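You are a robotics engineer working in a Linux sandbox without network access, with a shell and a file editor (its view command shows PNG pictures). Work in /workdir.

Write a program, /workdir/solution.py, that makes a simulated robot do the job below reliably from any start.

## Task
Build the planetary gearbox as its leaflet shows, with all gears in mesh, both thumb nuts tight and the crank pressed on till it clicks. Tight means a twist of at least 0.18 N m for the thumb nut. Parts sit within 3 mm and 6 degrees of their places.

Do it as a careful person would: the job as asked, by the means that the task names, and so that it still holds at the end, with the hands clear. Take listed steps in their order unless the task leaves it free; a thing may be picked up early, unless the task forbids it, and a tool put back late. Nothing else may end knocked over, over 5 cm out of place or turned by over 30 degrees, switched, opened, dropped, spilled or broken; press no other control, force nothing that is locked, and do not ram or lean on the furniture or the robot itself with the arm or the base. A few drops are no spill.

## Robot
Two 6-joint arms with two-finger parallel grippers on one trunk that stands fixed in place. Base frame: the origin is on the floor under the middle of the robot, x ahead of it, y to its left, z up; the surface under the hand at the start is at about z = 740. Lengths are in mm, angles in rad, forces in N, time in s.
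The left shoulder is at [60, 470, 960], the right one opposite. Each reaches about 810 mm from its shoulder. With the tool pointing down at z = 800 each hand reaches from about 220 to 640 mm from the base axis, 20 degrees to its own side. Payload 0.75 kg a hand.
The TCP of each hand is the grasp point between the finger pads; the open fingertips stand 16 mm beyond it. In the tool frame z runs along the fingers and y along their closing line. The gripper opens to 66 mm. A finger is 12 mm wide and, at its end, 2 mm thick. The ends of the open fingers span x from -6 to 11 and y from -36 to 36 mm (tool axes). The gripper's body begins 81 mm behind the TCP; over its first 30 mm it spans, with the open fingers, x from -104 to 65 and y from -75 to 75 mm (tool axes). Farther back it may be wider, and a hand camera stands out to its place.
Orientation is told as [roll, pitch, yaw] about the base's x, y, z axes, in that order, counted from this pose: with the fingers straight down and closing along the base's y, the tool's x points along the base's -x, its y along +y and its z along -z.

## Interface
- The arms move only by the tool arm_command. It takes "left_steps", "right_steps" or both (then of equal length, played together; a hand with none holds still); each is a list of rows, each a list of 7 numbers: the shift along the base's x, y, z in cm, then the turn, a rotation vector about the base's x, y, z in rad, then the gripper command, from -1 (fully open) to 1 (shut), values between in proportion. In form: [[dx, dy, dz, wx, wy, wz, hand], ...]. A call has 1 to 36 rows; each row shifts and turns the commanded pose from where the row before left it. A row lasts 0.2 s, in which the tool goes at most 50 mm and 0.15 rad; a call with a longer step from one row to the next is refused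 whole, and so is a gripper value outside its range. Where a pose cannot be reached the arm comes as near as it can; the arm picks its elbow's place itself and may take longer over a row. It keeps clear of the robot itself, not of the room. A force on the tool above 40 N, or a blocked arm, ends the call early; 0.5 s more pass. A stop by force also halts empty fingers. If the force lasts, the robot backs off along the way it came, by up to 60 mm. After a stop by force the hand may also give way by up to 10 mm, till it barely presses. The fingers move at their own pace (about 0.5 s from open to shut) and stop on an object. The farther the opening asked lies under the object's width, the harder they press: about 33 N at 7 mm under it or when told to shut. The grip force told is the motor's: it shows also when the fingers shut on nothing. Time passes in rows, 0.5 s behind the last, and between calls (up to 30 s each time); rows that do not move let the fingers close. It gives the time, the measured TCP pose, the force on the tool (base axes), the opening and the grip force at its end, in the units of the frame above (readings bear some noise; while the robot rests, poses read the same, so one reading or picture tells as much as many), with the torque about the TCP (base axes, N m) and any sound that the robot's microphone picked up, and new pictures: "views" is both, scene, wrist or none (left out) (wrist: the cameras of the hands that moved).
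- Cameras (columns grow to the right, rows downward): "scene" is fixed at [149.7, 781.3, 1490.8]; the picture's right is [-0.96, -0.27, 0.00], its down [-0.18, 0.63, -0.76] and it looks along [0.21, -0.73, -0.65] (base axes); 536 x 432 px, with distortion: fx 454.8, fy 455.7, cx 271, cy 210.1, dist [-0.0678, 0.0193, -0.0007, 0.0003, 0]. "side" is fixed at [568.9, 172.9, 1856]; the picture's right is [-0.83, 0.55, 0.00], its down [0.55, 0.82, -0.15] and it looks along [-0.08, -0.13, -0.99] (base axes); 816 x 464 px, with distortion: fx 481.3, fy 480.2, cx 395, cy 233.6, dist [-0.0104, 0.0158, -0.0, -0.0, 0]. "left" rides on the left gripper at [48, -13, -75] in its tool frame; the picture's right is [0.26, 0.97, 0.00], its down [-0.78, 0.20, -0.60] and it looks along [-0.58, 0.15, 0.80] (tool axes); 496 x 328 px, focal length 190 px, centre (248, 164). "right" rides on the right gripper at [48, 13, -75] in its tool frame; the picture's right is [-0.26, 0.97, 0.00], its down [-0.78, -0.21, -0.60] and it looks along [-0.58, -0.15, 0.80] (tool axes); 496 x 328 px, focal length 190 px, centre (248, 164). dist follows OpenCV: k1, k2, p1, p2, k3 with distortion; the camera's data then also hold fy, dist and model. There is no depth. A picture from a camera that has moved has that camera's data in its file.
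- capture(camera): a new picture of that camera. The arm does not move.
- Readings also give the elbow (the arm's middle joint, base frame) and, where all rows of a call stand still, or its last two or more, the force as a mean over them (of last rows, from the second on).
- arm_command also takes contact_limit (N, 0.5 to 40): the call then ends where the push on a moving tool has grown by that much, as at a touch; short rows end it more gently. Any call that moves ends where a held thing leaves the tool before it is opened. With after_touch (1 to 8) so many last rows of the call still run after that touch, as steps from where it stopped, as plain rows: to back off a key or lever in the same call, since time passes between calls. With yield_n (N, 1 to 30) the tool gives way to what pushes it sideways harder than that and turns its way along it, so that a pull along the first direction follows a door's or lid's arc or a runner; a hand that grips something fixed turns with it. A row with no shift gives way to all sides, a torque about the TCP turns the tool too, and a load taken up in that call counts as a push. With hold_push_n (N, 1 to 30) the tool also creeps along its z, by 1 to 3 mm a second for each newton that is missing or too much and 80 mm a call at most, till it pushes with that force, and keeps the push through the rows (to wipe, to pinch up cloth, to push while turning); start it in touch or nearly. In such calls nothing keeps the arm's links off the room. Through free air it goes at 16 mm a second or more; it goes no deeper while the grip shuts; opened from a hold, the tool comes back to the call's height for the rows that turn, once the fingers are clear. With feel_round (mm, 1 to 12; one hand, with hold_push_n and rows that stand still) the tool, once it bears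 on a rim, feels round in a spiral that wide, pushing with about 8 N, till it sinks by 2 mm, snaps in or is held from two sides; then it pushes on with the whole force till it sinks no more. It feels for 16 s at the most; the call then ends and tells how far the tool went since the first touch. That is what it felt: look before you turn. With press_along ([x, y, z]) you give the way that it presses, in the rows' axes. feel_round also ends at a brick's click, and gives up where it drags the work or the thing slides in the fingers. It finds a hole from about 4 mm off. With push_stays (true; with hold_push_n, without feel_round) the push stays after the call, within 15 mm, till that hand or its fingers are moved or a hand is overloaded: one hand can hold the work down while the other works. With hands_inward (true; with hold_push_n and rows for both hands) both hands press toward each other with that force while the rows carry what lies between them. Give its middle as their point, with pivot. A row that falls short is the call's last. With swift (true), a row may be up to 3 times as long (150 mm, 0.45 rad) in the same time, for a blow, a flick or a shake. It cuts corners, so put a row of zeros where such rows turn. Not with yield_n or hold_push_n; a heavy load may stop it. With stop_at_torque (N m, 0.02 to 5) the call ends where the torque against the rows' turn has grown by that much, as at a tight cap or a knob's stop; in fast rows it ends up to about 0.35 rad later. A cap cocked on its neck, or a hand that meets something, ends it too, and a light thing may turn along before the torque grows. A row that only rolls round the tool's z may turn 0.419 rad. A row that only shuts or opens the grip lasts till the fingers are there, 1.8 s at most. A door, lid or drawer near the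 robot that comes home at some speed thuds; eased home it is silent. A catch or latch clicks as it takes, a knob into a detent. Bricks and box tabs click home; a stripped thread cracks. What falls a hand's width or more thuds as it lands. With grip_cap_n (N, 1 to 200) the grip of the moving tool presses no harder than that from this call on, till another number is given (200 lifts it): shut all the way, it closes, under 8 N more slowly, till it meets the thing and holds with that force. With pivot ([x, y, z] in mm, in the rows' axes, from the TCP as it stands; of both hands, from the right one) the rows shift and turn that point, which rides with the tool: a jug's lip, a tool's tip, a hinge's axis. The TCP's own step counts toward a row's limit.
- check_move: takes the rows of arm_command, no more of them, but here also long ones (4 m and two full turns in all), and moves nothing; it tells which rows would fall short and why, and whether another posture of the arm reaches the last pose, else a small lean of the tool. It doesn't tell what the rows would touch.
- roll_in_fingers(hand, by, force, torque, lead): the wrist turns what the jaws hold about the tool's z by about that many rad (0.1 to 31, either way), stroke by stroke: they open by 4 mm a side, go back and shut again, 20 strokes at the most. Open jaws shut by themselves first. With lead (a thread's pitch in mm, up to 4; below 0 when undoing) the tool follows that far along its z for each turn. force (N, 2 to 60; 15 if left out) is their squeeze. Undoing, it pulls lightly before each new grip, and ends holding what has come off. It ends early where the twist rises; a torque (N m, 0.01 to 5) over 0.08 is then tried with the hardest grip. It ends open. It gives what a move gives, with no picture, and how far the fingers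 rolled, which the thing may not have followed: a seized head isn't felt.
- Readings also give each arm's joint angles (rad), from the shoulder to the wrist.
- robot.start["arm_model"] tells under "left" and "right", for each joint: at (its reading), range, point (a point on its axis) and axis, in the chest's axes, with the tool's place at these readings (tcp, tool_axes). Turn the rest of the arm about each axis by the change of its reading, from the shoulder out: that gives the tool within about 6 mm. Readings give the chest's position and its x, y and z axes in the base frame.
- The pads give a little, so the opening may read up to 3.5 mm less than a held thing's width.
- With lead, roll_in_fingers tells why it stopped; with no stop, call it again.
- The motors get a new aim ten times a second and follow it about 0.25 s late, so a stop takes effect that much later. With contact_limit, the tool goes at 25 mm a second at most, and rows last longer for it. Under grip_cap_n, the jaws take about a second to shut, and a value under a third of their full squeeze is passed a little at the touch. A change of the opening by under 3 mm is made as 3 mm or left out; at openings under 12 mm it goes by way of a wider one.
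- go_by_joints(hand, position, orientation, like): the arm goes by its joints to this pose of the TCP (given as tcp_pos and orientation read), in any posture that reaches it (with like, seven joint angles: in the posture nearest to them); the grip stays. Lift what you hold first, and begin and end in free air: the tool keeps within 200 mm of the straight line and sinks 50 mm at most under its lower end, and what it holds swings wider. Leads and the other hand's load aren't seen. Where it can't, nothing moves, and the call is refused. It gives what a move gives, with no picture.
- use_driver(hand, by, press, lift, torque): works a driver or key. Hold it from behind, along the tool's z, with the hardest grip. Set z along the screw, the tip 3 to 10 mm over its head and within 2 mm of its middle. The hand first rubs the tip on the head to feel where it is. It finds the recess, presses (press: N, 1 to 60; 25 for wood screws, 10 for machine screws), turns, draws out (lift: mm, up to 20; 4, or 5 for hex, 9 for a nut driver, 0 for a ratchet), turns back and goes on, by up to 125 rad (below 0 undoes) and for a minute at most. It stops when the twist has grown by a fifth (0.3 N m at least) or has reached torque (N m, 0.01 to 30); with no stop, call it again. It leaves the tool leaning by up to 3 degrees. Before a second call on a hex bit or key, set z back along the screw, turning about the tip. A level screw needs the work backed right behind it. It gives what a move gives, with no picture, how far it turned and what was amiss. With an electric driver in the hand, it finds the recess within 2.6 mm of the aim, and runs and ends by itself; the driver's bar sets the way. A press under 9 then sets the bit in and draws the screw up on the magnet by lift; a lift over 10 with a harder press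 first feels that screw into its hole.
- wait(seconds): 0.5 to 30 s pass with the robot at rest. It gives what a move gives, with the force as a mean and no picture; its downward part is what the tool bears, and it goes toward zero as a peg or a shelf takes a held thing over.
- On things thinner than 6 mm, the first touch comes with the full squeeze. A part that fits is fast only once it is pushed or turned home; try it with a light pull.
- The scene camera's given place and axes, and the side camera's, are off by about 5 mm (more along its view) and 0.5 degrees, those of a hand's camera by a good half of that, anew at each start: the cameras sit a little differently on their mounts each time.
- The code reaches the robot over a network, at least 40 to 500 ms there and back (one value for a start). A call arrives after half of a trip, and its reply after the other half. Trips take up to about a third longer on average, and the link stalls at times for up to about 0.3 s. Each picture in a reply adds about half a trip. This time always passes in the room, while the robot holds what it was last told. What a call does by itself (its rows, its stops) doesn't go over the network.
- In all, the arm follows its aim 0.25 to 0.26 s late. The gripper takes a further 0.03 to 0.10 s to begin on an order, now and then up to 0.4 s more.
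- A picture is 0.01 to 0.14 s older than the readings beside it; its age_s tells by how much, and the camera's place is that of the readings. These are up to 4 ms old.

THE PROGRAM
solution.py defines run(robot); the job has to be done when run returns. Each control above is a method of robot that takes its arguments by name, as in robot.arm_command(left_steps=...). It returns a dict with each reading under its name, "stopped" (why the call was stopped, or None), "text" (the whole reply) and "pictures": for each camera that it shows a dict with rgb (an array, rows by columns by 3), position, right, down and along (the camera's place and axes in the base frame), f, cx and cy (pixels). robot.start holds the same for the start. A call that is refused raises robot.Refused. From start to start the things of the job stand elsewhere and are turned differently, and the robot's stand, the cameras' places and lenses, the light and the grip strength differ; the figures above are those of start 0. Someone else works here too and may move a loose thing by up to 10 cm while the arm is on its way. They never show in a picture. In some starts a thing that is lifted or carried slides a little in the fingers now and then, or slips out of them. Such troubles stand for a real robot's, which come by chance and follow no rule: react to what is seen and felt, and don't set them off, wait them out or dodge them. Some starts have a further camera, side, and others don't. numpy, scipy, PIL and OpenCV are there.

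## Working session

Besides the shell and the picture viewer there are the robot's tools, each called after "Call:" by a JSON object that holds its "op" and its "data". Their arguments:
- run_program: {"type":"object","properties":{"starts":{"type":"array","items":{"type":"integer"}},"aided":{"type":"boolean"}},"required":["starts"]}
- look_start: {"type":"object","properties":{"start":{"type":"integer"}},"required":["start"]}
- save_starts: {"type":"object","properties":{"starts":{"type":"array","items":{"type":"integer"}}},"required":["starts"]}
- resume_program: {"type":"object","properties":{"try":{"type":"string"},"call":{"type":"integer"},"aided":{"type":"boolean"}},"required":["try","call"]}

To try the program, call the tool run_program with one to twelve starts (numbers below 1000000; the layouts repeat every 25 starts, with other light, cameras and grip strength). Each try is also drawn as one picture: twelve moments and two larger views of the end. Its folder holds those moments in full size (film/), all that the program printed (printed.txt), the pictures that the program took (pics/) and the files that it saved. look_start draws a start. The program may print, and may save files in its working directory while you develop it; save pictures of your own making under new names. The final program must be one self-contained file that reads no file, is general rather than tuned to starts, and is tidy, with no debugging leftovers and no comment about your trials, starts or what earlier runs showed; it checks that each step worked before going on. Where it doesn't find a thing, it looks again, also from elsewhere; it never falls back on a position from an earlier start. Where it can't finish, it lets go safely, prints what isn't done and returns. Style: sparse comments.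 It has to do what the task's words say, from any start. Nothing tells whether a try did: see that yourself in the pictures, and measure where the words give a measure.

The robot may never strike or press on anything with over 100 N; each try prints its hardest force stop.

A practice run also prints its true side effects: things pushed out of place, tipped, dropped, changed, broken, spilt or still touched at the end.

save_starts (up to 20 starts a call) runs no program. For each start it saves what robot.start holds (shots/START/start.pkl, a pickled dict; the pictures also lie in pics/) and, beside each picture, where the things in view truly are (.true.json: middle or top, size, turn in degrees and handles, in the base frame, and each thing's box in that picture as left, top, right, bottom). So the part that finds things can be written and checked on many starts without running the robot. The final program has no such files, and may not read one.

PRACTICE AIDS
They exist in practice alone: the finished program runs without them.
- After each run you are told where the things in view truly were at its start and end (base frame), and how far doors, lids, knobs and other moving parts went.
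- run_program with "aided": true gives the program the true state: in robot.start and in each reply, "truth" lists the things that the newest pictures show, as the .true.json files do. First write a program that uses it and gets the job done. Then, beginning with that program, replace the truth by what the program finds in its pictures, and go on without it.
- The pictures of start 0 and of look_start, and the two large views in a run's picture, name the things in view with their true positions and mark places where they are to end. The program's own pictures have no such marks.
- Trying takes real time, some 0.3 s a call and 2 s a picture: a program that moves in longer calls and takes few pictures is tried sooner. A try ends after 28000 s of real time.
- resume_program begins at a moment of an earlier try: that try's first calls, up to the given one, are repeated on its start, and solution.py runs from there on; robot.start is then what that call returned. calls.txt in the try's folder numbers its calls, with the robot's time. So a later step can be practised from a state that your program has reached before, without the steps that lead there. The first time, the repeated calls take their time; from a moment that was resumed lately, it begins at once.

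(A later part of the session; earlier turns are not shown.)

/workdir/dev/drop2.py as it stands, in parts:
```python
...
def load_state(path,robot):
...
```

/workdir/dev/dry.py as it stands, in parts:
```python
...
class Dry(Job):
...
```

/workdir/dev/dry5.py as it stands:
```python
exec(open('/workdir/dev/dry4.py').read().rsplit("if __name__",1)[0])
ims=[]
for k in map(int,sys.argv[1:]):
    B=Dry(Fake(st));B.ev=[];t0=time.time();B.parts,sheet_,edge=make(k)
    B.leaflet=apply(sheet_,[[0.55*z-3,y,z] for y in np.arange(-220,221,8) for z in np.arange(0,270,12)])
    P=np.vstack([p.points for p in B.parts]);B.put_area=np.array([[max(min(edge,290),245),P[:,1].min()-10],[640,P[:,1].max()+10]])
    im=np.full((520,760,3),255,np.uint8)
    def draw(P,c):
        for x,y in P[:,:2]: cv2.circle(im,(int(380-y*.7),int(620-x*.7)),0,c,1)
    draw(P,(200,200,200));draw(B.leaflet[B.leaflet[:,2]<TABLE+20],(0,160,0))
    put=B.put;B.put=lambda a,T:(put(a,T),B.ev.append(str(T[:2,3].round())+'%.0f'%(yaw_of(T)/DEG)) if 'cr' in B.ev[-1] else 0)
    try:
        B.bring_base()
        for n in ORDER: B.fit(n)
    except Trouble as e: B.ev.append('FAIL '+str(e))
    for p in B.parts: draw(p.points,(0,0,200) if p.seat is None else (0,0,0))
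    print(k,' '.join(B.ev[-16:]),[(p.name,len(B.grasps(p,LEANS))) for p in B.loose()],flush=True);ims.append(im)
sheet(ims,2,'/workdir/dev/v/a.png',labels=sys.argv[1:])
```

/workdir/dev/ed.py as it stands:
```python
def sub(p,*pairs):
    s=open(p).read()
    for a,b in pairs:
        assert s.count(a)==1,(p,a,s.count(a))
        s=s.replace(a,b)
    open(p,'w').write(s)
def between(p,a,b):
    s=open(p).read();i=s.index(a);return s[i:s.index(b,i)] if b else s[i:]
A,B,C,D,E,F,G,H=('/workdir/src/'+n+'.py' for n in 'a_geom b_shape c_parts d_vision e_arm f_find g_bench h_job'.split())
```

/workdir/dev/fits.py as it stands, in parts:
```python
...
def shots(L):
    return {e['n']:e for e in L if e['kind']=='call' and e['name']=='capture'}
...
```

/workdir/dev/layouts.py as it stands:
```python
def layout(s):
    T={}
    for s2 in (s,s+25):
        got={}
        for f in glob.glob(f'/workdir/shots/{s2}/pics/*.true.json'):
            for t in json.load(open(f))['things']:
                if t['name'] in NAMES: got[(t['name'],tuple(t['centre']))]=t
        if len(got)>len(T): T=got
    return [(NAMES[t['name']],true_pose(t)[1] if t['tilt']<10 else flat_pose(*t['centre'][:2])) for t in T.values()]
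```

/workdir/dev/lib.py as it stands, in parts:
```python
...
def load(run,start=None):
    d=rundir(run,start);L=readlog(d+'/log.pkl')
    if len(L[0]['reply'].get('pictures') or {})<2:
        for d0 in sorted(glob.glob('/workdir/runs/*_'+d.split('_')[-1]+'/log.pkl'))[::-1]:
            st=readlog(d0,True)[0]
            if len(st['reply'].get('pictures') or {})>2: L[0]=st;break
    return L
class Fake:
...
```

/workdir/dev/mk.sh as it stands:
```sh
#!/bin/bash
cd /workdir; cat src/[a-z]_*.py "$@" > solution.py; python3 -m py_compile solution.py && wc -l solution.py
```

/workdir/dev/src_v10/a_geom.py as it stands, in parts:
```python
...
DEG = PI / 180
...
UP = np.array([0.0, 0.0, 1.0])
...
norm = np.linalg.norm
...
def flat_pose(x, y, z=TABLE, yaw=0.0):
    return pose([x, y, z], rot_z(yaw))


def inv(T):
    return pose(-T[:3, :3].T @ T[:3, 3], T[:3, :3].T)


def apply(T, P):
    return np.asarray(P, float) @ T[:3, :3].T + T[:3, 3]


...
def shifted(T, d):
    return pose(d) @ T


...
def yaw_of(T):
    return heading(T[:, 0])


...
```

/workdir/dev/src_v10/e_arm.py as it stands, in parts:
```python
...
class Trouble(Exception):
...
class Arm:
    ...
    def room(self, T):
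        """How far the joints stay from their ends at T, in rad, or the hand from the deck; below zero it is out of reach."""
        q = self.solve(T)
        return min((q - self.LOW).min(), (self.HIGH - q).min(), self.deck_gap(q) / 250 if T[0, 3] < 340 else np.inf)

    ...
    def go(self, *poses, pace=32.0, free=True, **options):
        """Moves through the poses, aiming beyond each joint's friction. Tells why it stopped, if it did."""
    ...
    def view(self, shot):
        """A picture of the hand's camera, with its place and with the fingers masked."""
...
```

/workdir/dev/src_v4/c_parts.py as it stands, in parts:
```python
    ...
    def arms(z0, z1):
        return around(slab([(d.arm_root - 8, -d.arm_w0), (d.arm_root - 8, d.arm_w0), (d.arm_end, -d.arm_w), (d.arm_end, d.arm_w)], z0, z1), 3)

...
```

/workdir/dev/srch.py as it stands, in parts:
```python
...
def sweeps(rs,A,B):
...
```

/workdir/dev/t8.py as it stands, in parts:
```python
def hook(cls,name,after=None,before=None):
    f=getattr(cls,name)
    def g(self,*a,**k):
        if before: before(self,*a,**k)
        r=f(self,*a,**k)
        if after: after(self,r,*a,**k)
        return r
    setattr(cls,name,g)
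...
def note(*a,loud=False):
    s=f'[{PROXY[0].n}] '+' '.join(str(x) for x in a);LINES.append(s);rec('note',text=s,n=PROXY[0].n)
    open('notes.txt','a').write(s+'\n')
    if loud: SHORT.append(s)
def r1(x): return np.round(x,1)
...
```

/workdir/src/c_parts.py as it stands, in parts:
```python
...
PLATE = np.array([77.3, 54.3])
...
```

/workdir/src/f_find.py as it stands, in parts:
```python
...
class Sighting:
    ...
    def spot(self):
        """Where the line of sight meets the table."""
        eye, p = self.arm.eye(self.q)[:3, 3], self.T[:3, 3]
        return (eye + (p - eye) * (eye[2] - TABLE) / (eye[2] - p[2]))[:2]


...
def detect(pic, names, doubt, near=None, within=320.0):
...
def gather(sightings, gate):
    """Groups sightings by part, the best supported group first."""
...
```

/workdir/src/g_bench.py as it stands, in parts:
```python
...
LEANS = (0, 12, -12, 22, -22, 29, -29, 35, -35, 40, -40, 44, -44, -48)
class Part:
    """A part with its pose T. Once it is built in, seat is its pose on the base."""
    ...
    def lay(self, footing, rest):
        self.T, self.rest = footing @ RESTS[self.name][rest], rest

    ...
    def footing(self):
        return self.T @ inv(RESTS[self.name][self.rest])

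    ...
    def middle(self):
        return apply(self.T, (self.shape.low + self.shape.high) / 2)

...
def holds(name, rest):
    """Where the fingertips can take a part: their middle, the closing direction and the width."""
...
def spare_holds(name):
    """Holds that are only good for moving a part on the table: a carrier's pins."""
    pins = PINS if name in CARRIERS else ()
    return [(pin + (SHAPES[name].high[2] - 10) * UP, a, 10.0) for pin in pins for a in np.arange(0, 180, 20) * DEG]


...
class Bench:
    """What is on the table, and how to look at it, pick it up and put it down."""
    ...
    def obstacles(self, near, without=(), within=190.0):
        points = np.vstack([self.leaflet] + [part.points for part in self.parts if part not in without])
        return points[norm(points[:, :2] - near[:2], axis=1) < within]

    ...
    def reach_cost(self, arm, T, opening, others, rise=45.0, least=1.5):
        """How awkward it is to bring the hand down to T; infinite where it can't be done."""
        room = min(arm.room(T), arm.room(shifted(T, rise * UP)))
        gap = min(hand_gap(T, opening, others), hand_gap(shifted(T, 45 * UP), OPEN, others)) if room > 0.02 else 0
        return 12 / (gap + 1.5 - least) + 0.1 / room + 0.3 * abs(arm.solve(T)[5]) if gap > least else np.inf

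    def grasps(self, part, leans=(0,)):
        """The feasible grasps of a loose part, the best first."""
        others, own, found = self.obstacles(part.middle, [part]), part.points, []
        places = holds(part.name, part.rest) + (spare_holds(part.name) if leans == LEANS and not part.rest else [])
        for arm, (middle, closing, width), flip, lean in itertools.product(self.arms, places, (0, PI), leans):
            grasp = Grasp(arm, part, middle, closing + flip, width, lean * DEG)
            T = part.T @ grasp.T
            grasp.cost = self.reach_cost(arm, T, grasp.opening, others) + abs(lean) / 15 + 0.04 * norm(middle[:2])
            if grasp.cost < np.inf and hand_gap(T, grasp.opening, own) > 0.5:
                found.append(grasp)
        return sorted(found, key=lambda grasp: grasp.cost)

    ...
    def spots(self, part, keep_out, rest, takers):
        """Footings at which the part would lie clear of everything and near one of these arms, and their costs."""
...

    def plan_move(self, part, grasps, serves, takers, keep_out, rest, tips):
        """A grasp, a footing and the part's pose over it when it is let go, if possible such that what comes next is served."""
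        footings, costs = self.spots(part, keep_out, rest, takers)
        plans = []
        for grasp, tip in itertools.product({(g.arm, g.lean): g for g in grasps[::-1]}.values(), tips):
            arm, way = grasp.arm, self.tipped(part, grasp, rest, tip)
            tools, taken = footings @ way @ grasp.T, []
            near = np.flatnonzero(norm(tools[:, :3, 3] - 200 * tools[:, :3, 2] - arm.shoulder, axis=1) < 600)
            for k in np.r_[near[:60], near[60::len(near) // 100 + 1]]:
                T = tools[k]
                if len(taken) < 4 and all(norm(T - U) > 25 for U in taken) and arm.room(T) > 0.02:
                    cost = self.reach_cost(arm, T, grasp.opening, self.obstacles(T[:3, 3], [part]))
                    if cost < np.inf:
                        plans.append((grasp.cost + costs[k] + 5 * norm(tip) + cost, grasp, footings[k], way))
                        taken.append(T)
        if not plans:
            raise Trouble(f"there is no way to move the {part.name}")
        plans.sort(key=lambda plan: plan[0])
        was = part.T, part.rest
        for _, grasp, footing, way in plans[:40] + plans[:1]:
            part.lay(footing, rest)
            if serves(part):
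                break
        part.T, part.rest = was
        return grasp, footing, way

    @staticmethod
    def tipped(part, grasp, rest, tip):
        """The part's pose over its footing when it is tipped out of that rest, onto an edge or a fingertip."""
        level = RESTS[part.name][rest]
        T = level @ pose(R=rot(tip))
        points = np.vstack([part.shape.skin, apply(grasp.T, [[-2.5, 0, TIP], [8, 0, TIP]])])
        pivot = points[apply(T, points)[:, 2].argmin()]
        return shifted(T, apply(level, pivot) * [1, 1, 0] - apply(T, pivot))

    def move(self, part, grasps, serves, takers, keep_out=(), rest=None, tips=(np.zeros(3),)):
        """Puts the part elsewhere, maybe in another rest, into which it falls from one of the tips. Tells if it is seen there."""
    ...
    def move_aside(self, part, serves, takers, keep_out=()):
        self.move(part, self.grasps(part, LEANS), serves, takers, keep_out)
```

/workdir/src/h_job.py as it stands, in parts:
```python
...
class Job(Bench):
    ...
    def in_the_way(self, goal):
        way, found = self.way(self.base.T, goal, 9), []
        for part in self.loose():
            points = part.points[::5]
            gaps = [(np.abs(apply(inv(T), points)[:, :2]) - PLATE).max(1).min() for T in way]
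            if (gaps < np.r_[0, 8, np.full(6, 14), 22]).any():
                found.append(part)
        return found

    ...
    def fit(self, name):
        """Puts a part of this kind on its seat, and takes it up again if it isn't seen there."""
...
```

View /workdir/dev/v/a.png

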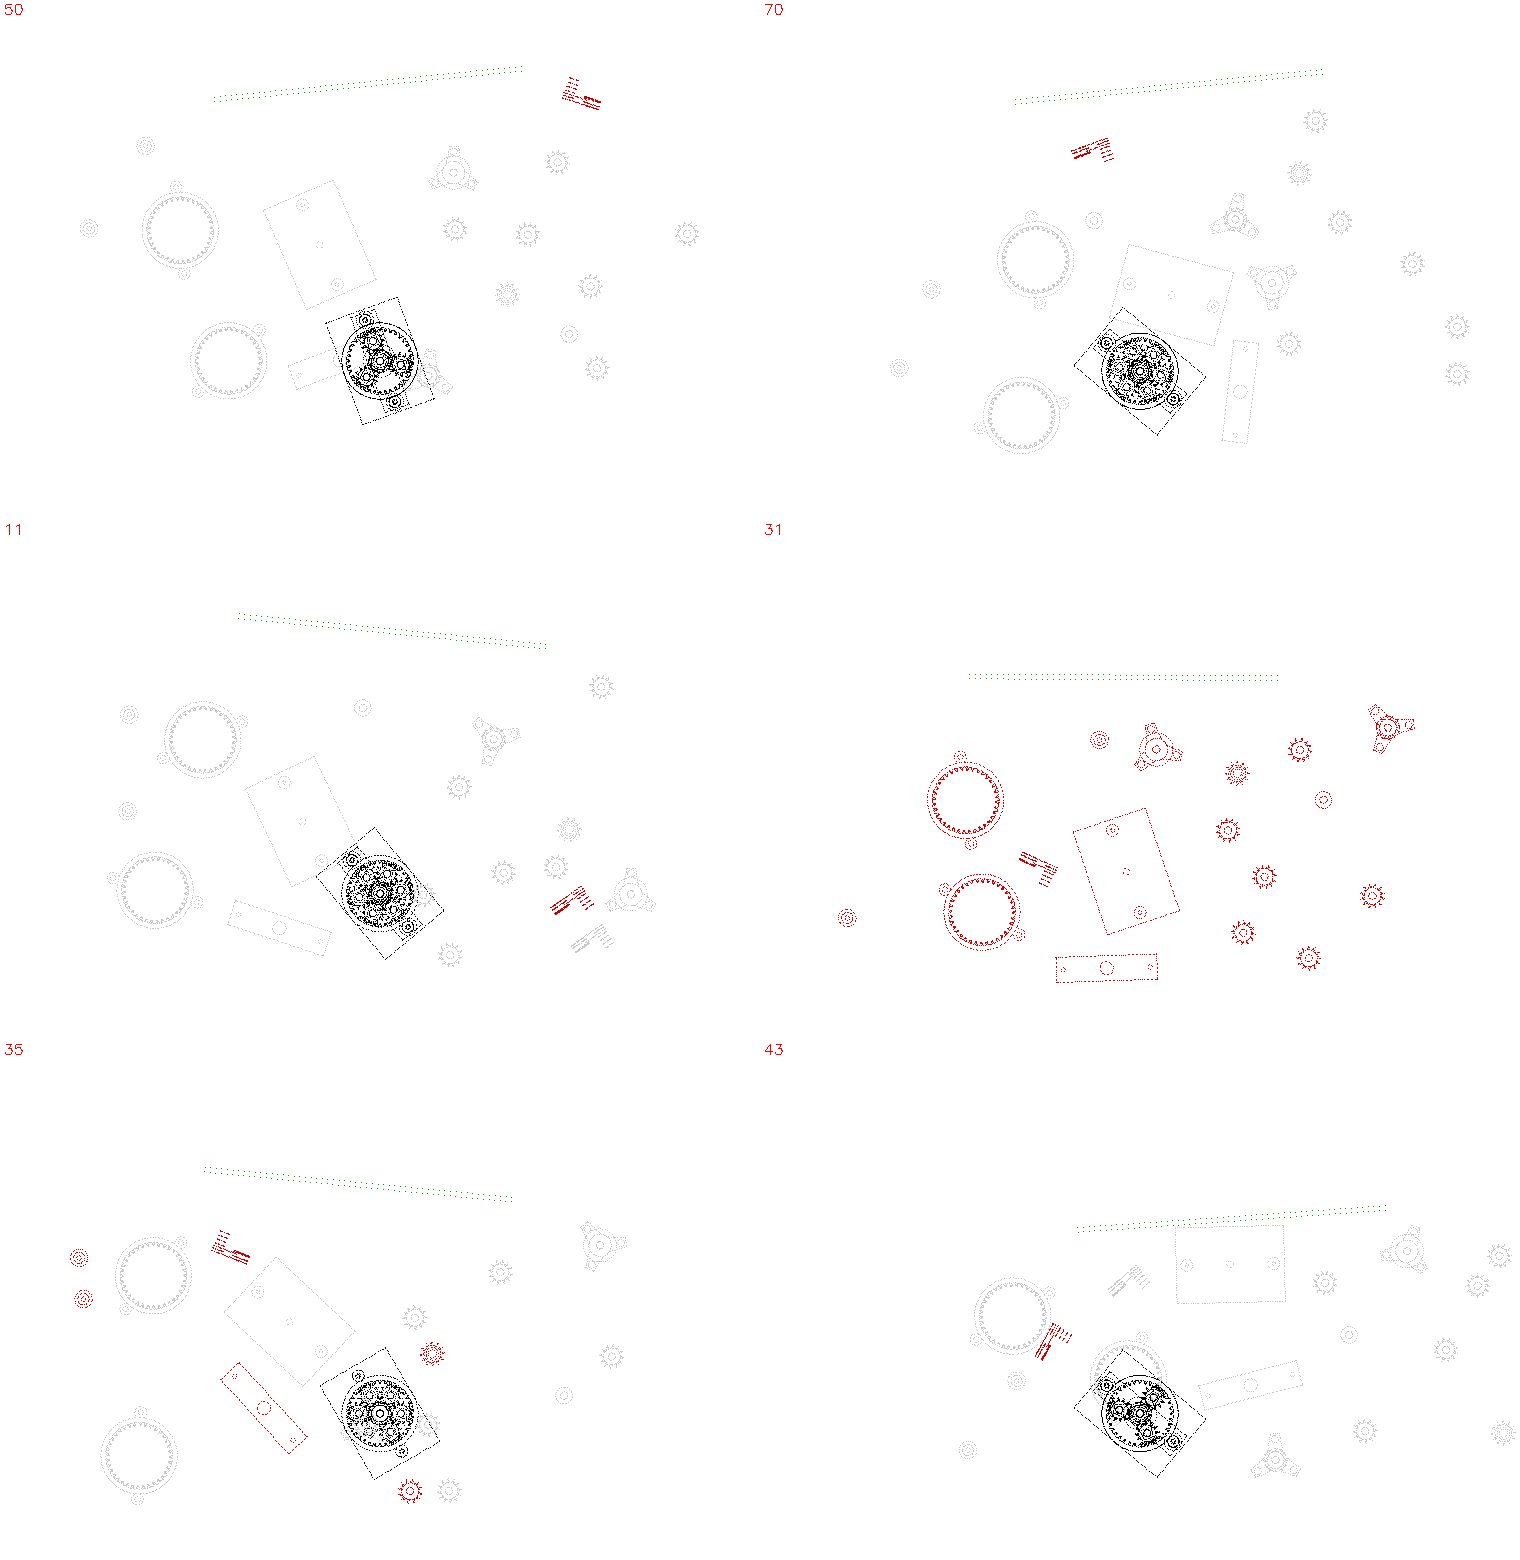

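```bash
cd /workdir; grep -h "crank \[" runs/04[789]*/notes.txt | sed 's/.*crank \[(\(.\), array(\[\(.*\)\]), \(.*\))\] leaf.*/\1 \2 \3/' | sort -k2 -n | tr '\n' ';'; cat > dev/map.py <<'E'
exec(open('/workdir/dev/dry.py').read().split("if __name__")[0])
name,yaw=sys.argv[1],float(sys.argv[2])*DEG
print(name,sys.argv[2])
for x in (290,275,260,245,230,220):
    row=[]
    for y in range(-160,161,20):
        B=Dry(Fake(st));b=Part('base',flat_pose(345,0,yaw=yaw));B.parts=[b,Part('ring',shifted(b.T,51*UP)),Part('ring',shifted(b.T,31*UP))];p=Part(name,flat_pose(x,y,yaw=.3),2*(name=='crank'));B.parts.append(p)
        if (np.abs(apply(inv(b.T),p.points)[:,:2])-PLATE).max(1).min()<22: row.append('  .');continue
        g=B.grasps(p,LEANS);row.append('%3.0f'%g[0].cost if g else '  X')
    print(x,''.join(row),flush=True)
E
export OMP_NUM_THREADS=1; (python3 dev/map.py planet 35; python3 dev/map.py crank 35) > /tmp/o0 & (python3 dev/map.py nut 35; python3 dev/map.py planet 55) > /tmp/o1; wait; echo; cat /tmp/o0 /tmp/o1
```

```text
[1001] inserted crank [-0.1  0.2  0.5];[1009] inserted crank [ 1.3 -0.2  0.1];[1010] inserted crank [ 1.3 -0.4  1.3];[1018] inserted crank [ 0.4  0.4 -0.1];[1048] inserted crank [ 2.   0.3 -0. ];[1073] inserted crank [ 0.5 -0.7  0.8];[1075] inserted crank [ 1.   0.9 -0.2];[1098] inserted crank [ 1.  -0.7 -0.3];[1112] inserted crank [-0.2 -0.3  0.8];[1113] inserted crank [ 1.8 -0.6  0.6];[1118] inserted crank [ 0.4 -0.3 -0. ];[1118] inserted crank [ 1.1 -0.2  1.4];[1180] inserted crank [ 1.6  0.3 -0. ];[1201] inserted crank [1.  0.6 0.8];[1205] inserted crank [ 1.2 -0.9 -0.6];[1232] inserted crank [-0.7 -0.5  1.5];[1369] inserted crank [-0.1  0.3 -0.9];[1387] inserted crank [ 0.1 -1.1  0.8];[902] inserted crank [ 0.2 -0.7  0.8];[909] inserted crank [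 1.4 -0.3  0.6];[926] inserted crank [0.1 0.6 0.1];[965] inserted crank [ 1.5  0.5 -0.5];[988] inserted crank [0.9 1.1 0.4];[993] inserted crank [-0.1  0.4  0.7];2 255.3,   9.2 15;2  270.9, -352.3 25;2 286. , -92.2 40;2 286.2, -92.7 40;2 298.3,  44.6 -154;2  304. , -156.7 -15;2  306.5, -268.3 98;2  306.8, -156.9 -15;2  335.4, -165.2 -142;2 348.1,  17.3 99;2 348.3,  16.2 98;2 348.6,  16.3 98;2  394. , -273.7 -100;2  394. , -274.2 -100;2  396.8, -166.9 27;2  419.7, -309.4 171;2  422.2, -412.  -177;2  434.4, -276.6 100;2 502.7, -54.9 -66;2  505. , -151.5 -21;2 506.2, -91.2 41;2  513.8, -136.  -35;2  514.6, -244.7 -177;2  515.2, -245.3 -177;2  600. , -137.6 42;2  710. , -486.6 -163;
planet 35
290   1  2  .  .  .  .  .  .  .  .  .  .  1  1  1  1  1
275   2  2  2  .  .  .  .  .  .  .  .  .  2  2  2  2  2
260   2  2  2  3  .  .  .  .  .  .  .  2  2  2  2  2  2
245   3  3  3  3  4  4  .  .  .  .  .  3  3  3  3  3  3
230   3  3  4  4  6  6  X  .  .  .  6  4  4  3  3  3  3
220   3  3  4  4  5  7  9  .  .  .  6  5  5  4  4  3  3
crank 35
290   2  2  .  .  .  .  .  .  .  .  .  .  .  .  2  2  2
275   2  2  .  .  .  .  .  .  .  .  .  .  .  2  2  2  2
260   3  3  .  .  .  .  .  .  .  .  .  .  .  2  3  3  3
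245   3  3  4  .  .  .  .  .  .  .  .  .  4  3  3  3  3
230   3  4  5  5  6  .  .  .  .  .  .  .  4  4  4  4  4
220   4  4  8  9  9  .  .  .  .  .  .  5  5  5  4  4  4
nut 35
290   1  1  1  .  .  .  .  .  .  .  .  .  1  1  1  1  1
275   2  2  2  2  .  .  .  .  .  .  .  2  2  2  2  2  2
260   2  2  3  3  3  .  .  .  .  .  .  3  3  2  2  2  2
245   3  3  3  4  4  6  .  .  .  .  4  4  3  3  3  3  3
230   3  3  4  4  5  6  X  .  .  .  5  4  4  3  3  3  3
220   3  3  4  4  5  7  9  X  .  .  6  5  5  4  4  3  3
planet 55
290   1  1  2  .  .  .  .  .  .  .  .  .  .  1  2  1  1
275   2  2  2  2  .  .  .  .  .  .  .  .  2  2  2  2  2
260   2  2  3  3  .  .  .  .  .  .  .  2  3  2  2  2  2
245   3  3  3  4  4  .  .  .  .  4  3  3  3  3  3  3  3
230   3  3  3  3  6  .  .  .  4  4  4  4  4  3  3  3  3
220   3  4  4  4  7  8  .  .  5  6  6  5  5  4  4  3  3
```

```bash
cd /workdir; cat > /tmp/e.py <<'E'
exec(open('/workdir/dev/ed.py').read())
sub(G,(between(G,"    def grasps(self","        for arm, (middle, closing, width), flip"),'''    def grasps(self, part, leans=(0,), places=None):
        """The feasible grasps of a loose part, the best first."""
        others, own, found = self.obstacles(part.middle, [part]), part.points, []
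        places = places or holds(part.name, part.rest) + (spare_holds(part.name) if leans == LEANS and not part.rest else [])
'''),
(between(G,"    def plan_move(","    @staticmethod\n    def tipped"),'''    def moves(self, part, grasps, footings, costs, rest, tips, most):
        """Ways to put the part down, so many for each lean and tip, the best first: the grasp, the footing's number
        and the part's pose over it when it is let go."""
        found = []
        for grasp, tip in itertools.product({(g.arm, g.lean): g for g in grasps[::-1]}.values(), tips):
            arm, way = grasp.arm, self.tipped(part, grasp, rest, tip)
            tools, taken = footings @ way @ grasp.T, []
            near = np.flatnonzero(norm(tools[:, :3, 3] - 200 * tools[:, :3, 2] - arm.shoulder, axis=1) < 600)
            for k in np.r_[near[:60], near[60::len(near) // 100 + 1]]:
                T = tools[k]
                if len(taken) < most and all(norm(T - U) > 25 for U in taken) and arm.room(T) > 0.02:
                    cost = self.reach_cost(arm, T, grasp.opening, self.obstacles(T[:3, 3], [part]))
                    if cost < np.inf:
                        found.append((grasp.cost + costs[k] + 5 * norm(tip) + cost, grasp, k, way))
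                        taken.append(T)
        return [move for _, *move in sorted(found, key=lambda move: move[0])]

    def plan_move(self, part, grasps, serves, takers, keep_out, rest, tips):
        """The best move that serves what comes next, else the best of all."""
        footings, costs = self.spots(part, keep_out, rest, takers)
        was, tried = (part.T, part.rest), set()
        for most in (4, 40):
            moves = self.moves(part, grasps, footings, costs, rest, tips, most)
            for grasp, k, way in moves[:10 * most]:
                part.lay(footings[k], rest)
                good = k not in tried and serves(part)
                part.T, part.rest = was
                if good:
                    return grasp, footings[k], way
                tried.add(k)
        if not moves:
            raise Trouble(f"there is no way to move the {part.name}")
        grasp, k, way = moves[0]
        return grasp, footings[k], way

'''),
('''        self.move(part, self.grasps(part, LEANS), serves, takers, keep_out)
''','''        """Where no hold can be reached, one is taken askew: the pads then turn the part their way."""
        askew = [(middle, closing + turn, width + 3) for middle, closing, width in holds(part.name, part.rest) for turn in (-0.6, 0.6)]
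        self.move(part, self.grasps(part, LEANS) or self.grasps(part, LEANS, askew), serves, takers, keep_out)
'''))
sub(H,('''            if (gaps < np.r_[0, 8, np.full(6, 14), 22]).any():
''','''            hemmed_in = part.middle[0] < goal[0, 3] and abs(part.middle[1] - goal[1, 3]) < 60
            if hemmed_in or (gaps < np.r_[0, 8, np.full(6, 14), 22]).any():
'''))
E
python3 /tmp/e.py; export OMP_NUM_THREADS=1; python3 dev/dry5.py 50 70 11 | cut -c1-320 & python3 dev/dry5.py 31 35 43 | cut -c1-320; wait
```

```text
50 riL plR (plR-12) plR (plR-22) plR suR brL nuL (nuL-22) nuL (crR-48) [ 545. -361.]72 (crR21) [ 546. -331.]72 crR []
70 reR riL plR plR (plR-35) plR (suR-12) suR brR nuL nuL (crL-48) [500. 179.]-50 (crL-29) [469. 179.]-50 crL []
11 plR reR riL plR plR (plR-12) plR suR brL nuL nuL (crR) [ 383. -284.]-55 (crR38) [ 413. -269.]-15 crR []
31 plR plR plR reR riL plR plR plR suR brL nuL (nuL-22) nuL (crL-44) [379. 183.]-114 crL []
35 reR riL plR (plR-12) plR (plR35) plR suR brL nuL nuL (crL) [500. 238.]69 (crL21) [471. 237.]69 crL []
43 plR plR reR riL plR plR plR suR brR nuL nuL (crL) [474. 174.]-29 (crL-29) [474. 173.]-29 crL []
```

```bash
cd /workdir; export OMP_NUM_THREADS=1; timeout 570 python3 dev/dry4.py 200 400 2 > /tmp/o0 2>&1 & timeout 570 python3 dev/dry4.py 201 400 2 > /tmp/o1 2>&1; wait; cat /tmp/o0 /tmp/o1 | wc -l; grep -h "FAIL\|Error" /tmp/o0 /tmp/o1 | cut -c1-260; cat /tmp/o0 /tmp/o1 | awk '{print $2+0}' | sort -n | tail -4
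```

```text
78
242 13s (reR) (plR) [basel-22 -160] beR (grR-22) grR riL plR plR plR reR riL!6+4(room0.47) plR (plR-12) plR (plR-48) plR suR brL (nuL-22) nuL (nuL-48) nuL FAIL there is no way to move the crank[array([738., 173.])]
256 14s (plR) (plR-35) [basel-22 30] (beR-22) beR (grR-22) grR riL plR plL plR reR riL plR (plR-22) plR (plR-48) plR suR brL nuL (nuL-12) nuL FAIL there is no way to move the crank[array([743., 251.])]
235 6s (crL) [baser0 -140] (beR-22) beR grR riL plR plR plR reR riL plR plR (plR22) plR suR FAIL there is no way to move the bridge[array([ 229., -152.])]
25
26
28
36
```

```bash
cd /workdir; N=$(grep -h "STEP 19" runs/049_start46/notes.txt | tr -d '[' | cut -d']' -f1); echo $N; cat > dev/cfg.py <<E
RESUME[0]='/workdir/runs/049_start46/state$N.pkl'
_g=Bench.grasps;ONCE=[1]
_ma=Bench.move_aside
def grasps(B,part,leans=(0,),places=None):
    if ONCE: return [g for g in _g(B,part,leans,places) if abs(g.lean)>0.6] if places else []
    return _g(B,part,leans,places)
def move_aside(B,*a,**k):
    _ma(B,*a,**k);ONCE.clear()
Bench.grasps=grasps;Bench.move_aside=move_aside
hook(Bench,'inspect',lambda B,r,a,p,*x:note('inspect',p.name,p.rest,r and round(r.fit.score,2),r1(p.footing[:3,3]),round(yaw_of(p.footing)/DEG)))
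E
dev/mk.sh dev/wrap.py dev/t8.py dev/cfg.py
```

```text
863
2064 solution.py
```

Call:
{"op": "resume_program", "data": {"try": "049_start46", "call": 863}}

```text
start 46: the program ran to its end; ended at 2928 s after 523 calls; force stops 0; side effects: none; picture: runs/054_start46/film.png
truly, at the start (base frame, mm): gearbox base middle [480.0, -152.0, 786.0], turned -90.0 degrees; thrust bearing middle [599.0, -152.0, 744.0], turned -41.0 degrees; pulley carrier middle [606.0, -381.0, 755.0], turned -135.0 degrees; geared carrier middle [447.0, -402.0, 756.0], turned -29.0 degrees; ring gear middle [529.0, 98.0, 750.0], turned 85.0 degrees; ring gear middle [372.0, 80.0, 750.0], turned 2.0 degrees; planet gear middle [317.0, -446.0, 747.0], turned 34.0 degrees; planet gear middle [673.0, -234.0, 747.0], turned -115.0 degrees; planet gear middle [390.0, -502.0, 747.0], turned -99.0 degrees; planet gear middle [492.0, -588.0, 747.0], turned 21.0 degrees; planet gear middle [604.0, -581.0, 747.0], turned -44.0 degrees; planet gear middle [531.0, -296.0, 747.0], turned 22.0 degrees; sun gear middle [320.0, -19.0, 758.0], turned 165.0 degrees; bridge bar middle [347.0, -218.0, 744.0], turned -61.0 degrees; thumb nut middle [584.0, -42.0, 747.0], turned -156.0 degrees; thumb nut middle [511.0, 216.0, 747.0], turned 129.0 degrees
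truly, at the end (base frame, mm): gearbox base middle [341.0, -8.0, 786.0], turned -131.0 degrees; pulley carrier middle [340.0, -15.0, 774.0], turned -97.0 degrees; geared carrier middle [347.0, -4.0, 792.0], turned 29.0 degrees; ring gear middle [341.0, -8.0, 801.0], turned 50.0 degrees; ring gear middle [341.0, -8.0, 781.0], turned 50.0 degrees; planet gear middle [315.0, 7.0, 803.0], turned 165.0 degrees; planet gear middle [368.0, 7.0, 803.0], turned -104.0 degrees; planet gear middle [369.0, 4.0, 783.0], turned 89.0 degrees; planet gear middle [318.0, 10.0, 783.0], turned -179.0 degrees; planet gear middle [340.0, -38.0, 803.0], turned 45.0 degrees; planet gear middle [337.0, -37.0, 783.0], turned -90.0 degrees; sun gear middle [341.0, -8.0, 814.0], turned 177.0 degrees; bridge bar middle [341.0, -7.0, 815.0], turned -131.0 degrees; thumb nut middle [301.0, -55.0, 826.0], turned 169.0 degrees; thumb nut middle [381.0, 39.0, 826.0], turned 47.0 degrees; hand crank middle [351.0, 3.0, 837.0], turned 50.0 degrees
[883] TROUBLE the crank isn't where it was | [927] TROUBLE there is no way to move the crank | [973] TROUBLE the crank isn't where it was | [1059] TROUBLE there is no way to move the crank | [1147] TROUBLE the crank isn't where it was | [1191] TROUBLE there is no way to move the crank | [1382] heard snap [ 5.3  8.3 27.6] | DONE
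```

```bash
cd /workdir; cat runs/054_start46/notes.txt | cut -c1-150
```

```text
[863] STEP 19 the crank
[865] inspect crank 2 0.69 [ 270.5 -353.6  738.9] 25
[867] inspect crank 2 0.62 [ 270.3 -353.4  740.1] 26
[870] inspect crank 2 0.55 [ 270.2 -353.3  739.9] 26
[871] pick crank right lean 35 at [ 270.2 -353.3  751.9] w 11.3 cost 3.9
[877] lower crank short -0.8 miss [-0.8 -0.6] F [-2.2 -2.6  7.5]
[880] put [ 335.  -348.4  752.5]
[881] inspect crank 2 None [ 335.8 -347.9  740. ] 25
[883] inspect crank 2 None [ 335.8 -347.9  740. ] 25
[883] TROUBLE the crank isn't where it was
[927] search 17 []
[927] TROUBLE there is no way to move the crank
[971] search 17 []
[973] inspect crank 1 None [ 388.3 -336.1  740. ] 149
[973] TROUBLE the crank isn't where it was
[1059] search 17 []
[1059] TROUBLE there is no way to move the crank
[1145] search 17 []
[1147] inspect crank 0 None [ 361. -326.  740.] -125
[1147] TROUBLE the crank isn't where it was
[1191] search 17 []
[1191] TROUBLE there is no way to move the crank
[1319] search 17 []
[1321] inspect crank 2 0.81 [ 335.3 -349.3  740.5] 59
[1323] inspect crank 2 0.76 [ 335.  -349.6  740.5] 59
[1327] inspect crank 2 0.76 [ 335.1 -349.4  740.4] 59
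[1328] pick crank right lean 29 at [ 335.1 -349.4  752.4] w 52.6 cost 3.7
[1334] lower crank short -0.3 miss [2.8 3.7] F [-8.3 -4.2 15.5]
[1337] put [ 365.5 -318.7  743.7]
[1338] inspect crank 0 0.85 [ 365.  -322.7  740.1] 58
[1340] inspect crank 0 0.8 [ 364.7 -321.4  738.8] 58
[1343] inspect crank 0 0.8 [ 364.9 -321.4  739.3] 58
[1349] inspect crank 0 0.78 [ 364.9 -321.5  739.3] 58
[1350] pick crank right lean 0 at [ 364.9 -321.5  739.3] w 22.8 cost 1.2
[1362] lower crank short -1.0 miss [-0.5 -0.2] F [-1.2 -1.   1.8]
[1362] inserted crank [ 1.1 -0.3  0. ]
[1366] stands crank 0.2 True score 0.76 [ 0.2 -0.6] None
[1376] lower None short 0.6 miss [-0.5 -0.8] F [2.5 4.5 9.4]
[1382] heard snap [ 5.3  8.3 27.6]
```

```bash
cd /workdir; cat > dev/sc.py <<'E'
exec(open('/workdir/dev/srch.py').read().split("if __name__")[0])
import collections
S=collections.defaultdict(list)
for d in sorted(glob.glob('/workdir/runs/04[89]_start*')):
    n=min(int(p.split('state')[-1][:-4]) for p in glob.glob(d+'/state*.pkl'));J=load_state(f'{d}/state{n}.pkl',None)
    for g in J.groups: S[g[0].name].append((max(s.fit.score for s in g),sum(s.weight for s in g),len(g)))
np.set_printoptions(precision=2)
for n,v in S.items(): v=np.array(v);print(n,'best score',np.percentile(v[:,0],[0,10,50,100]),'weight',np.percentile(v[:,1],[0,10,50]),'n',np.percentile(v[:,2],[0,50]))
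J,cal=sweeps('049:46',863,864)
f=open('/workdir/runs/054_start46/log.pkl','rb');shots=[]
while True:
    e=pickle.load(f)
    if e['kind']=='call' and e['n']>927: break
    if e['kind']=='call' and e['name']=='capture' and e['n']>883: h=e['args']['camera'];shots.append((h,e['reply']['pictures'][h]))
pics=[J.arms[h=='right'].view(s) for h,s in shots[-20:]]
for g in gather([s for p in pics for s in detect(p,['crank'],3)],14): print([(s.rest,s.spot.round(),round(s.fit.score,2),round(s.weight,2)) for s in g])
E
OMP_NUM_THREADS=1 python3 dev/sc.py
```

```text
nut best score [0.86 0.87 0.9  0.95] weight [1.06 1.39 1.87] n [3. 5.]
planet best score [0.46 0.62 0.71 0.79] weight [0.11 0.35 0.97] n [1. 4.]
base best score [0.73 0.77 0.82 0.89] weight [0.9  1.01 1.3 ] n [3. 6.]
crank best score [0.69 0.73 0.8  0.85] weight [0.35 0.55 0.84] n [1. 3.]
green best score [0.62 0.64 0.69 0.76] weight [0.56 0.66 1.2 ] n [2. 6.]
red best score [0.58 0.63 0.66 0.74] weight [0.38 0.67 1.12] n [2. 5.]
ring best score [0.66 0.7  0.78 0.84] weight [0.55 0.71 1.07] n [2. 4.]
bridge best score [0.84 0.85 0.89 0.96] weight [0.27 0.42 0.87] n [1. 3.]
bearing best score [0.73 0.74 0.8  0.87] weight [0.35 0.41 0.69] n [2. 4.]
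sun best score [0.63 0.65 0.7  0.81] weight [0.3  0.56 0.91] n [2. 4.]
[(2, array([ 335., -350.]), 0.79, np.float64(0.46)), (2, array([ 336., -349.]), 0.82, np.float64(0.45)), (2, array([ 335., -351.]), 0.83, np.float64(0.29)), (2, array([ 335., -351.]), 0.84, np.float64(0.19))]
[(0, array([ 224., -129.]), 0.47, np.float64(0.04))]
[(1, array([ 387., -336.]), 0.37, np.float64(0.04))]
```

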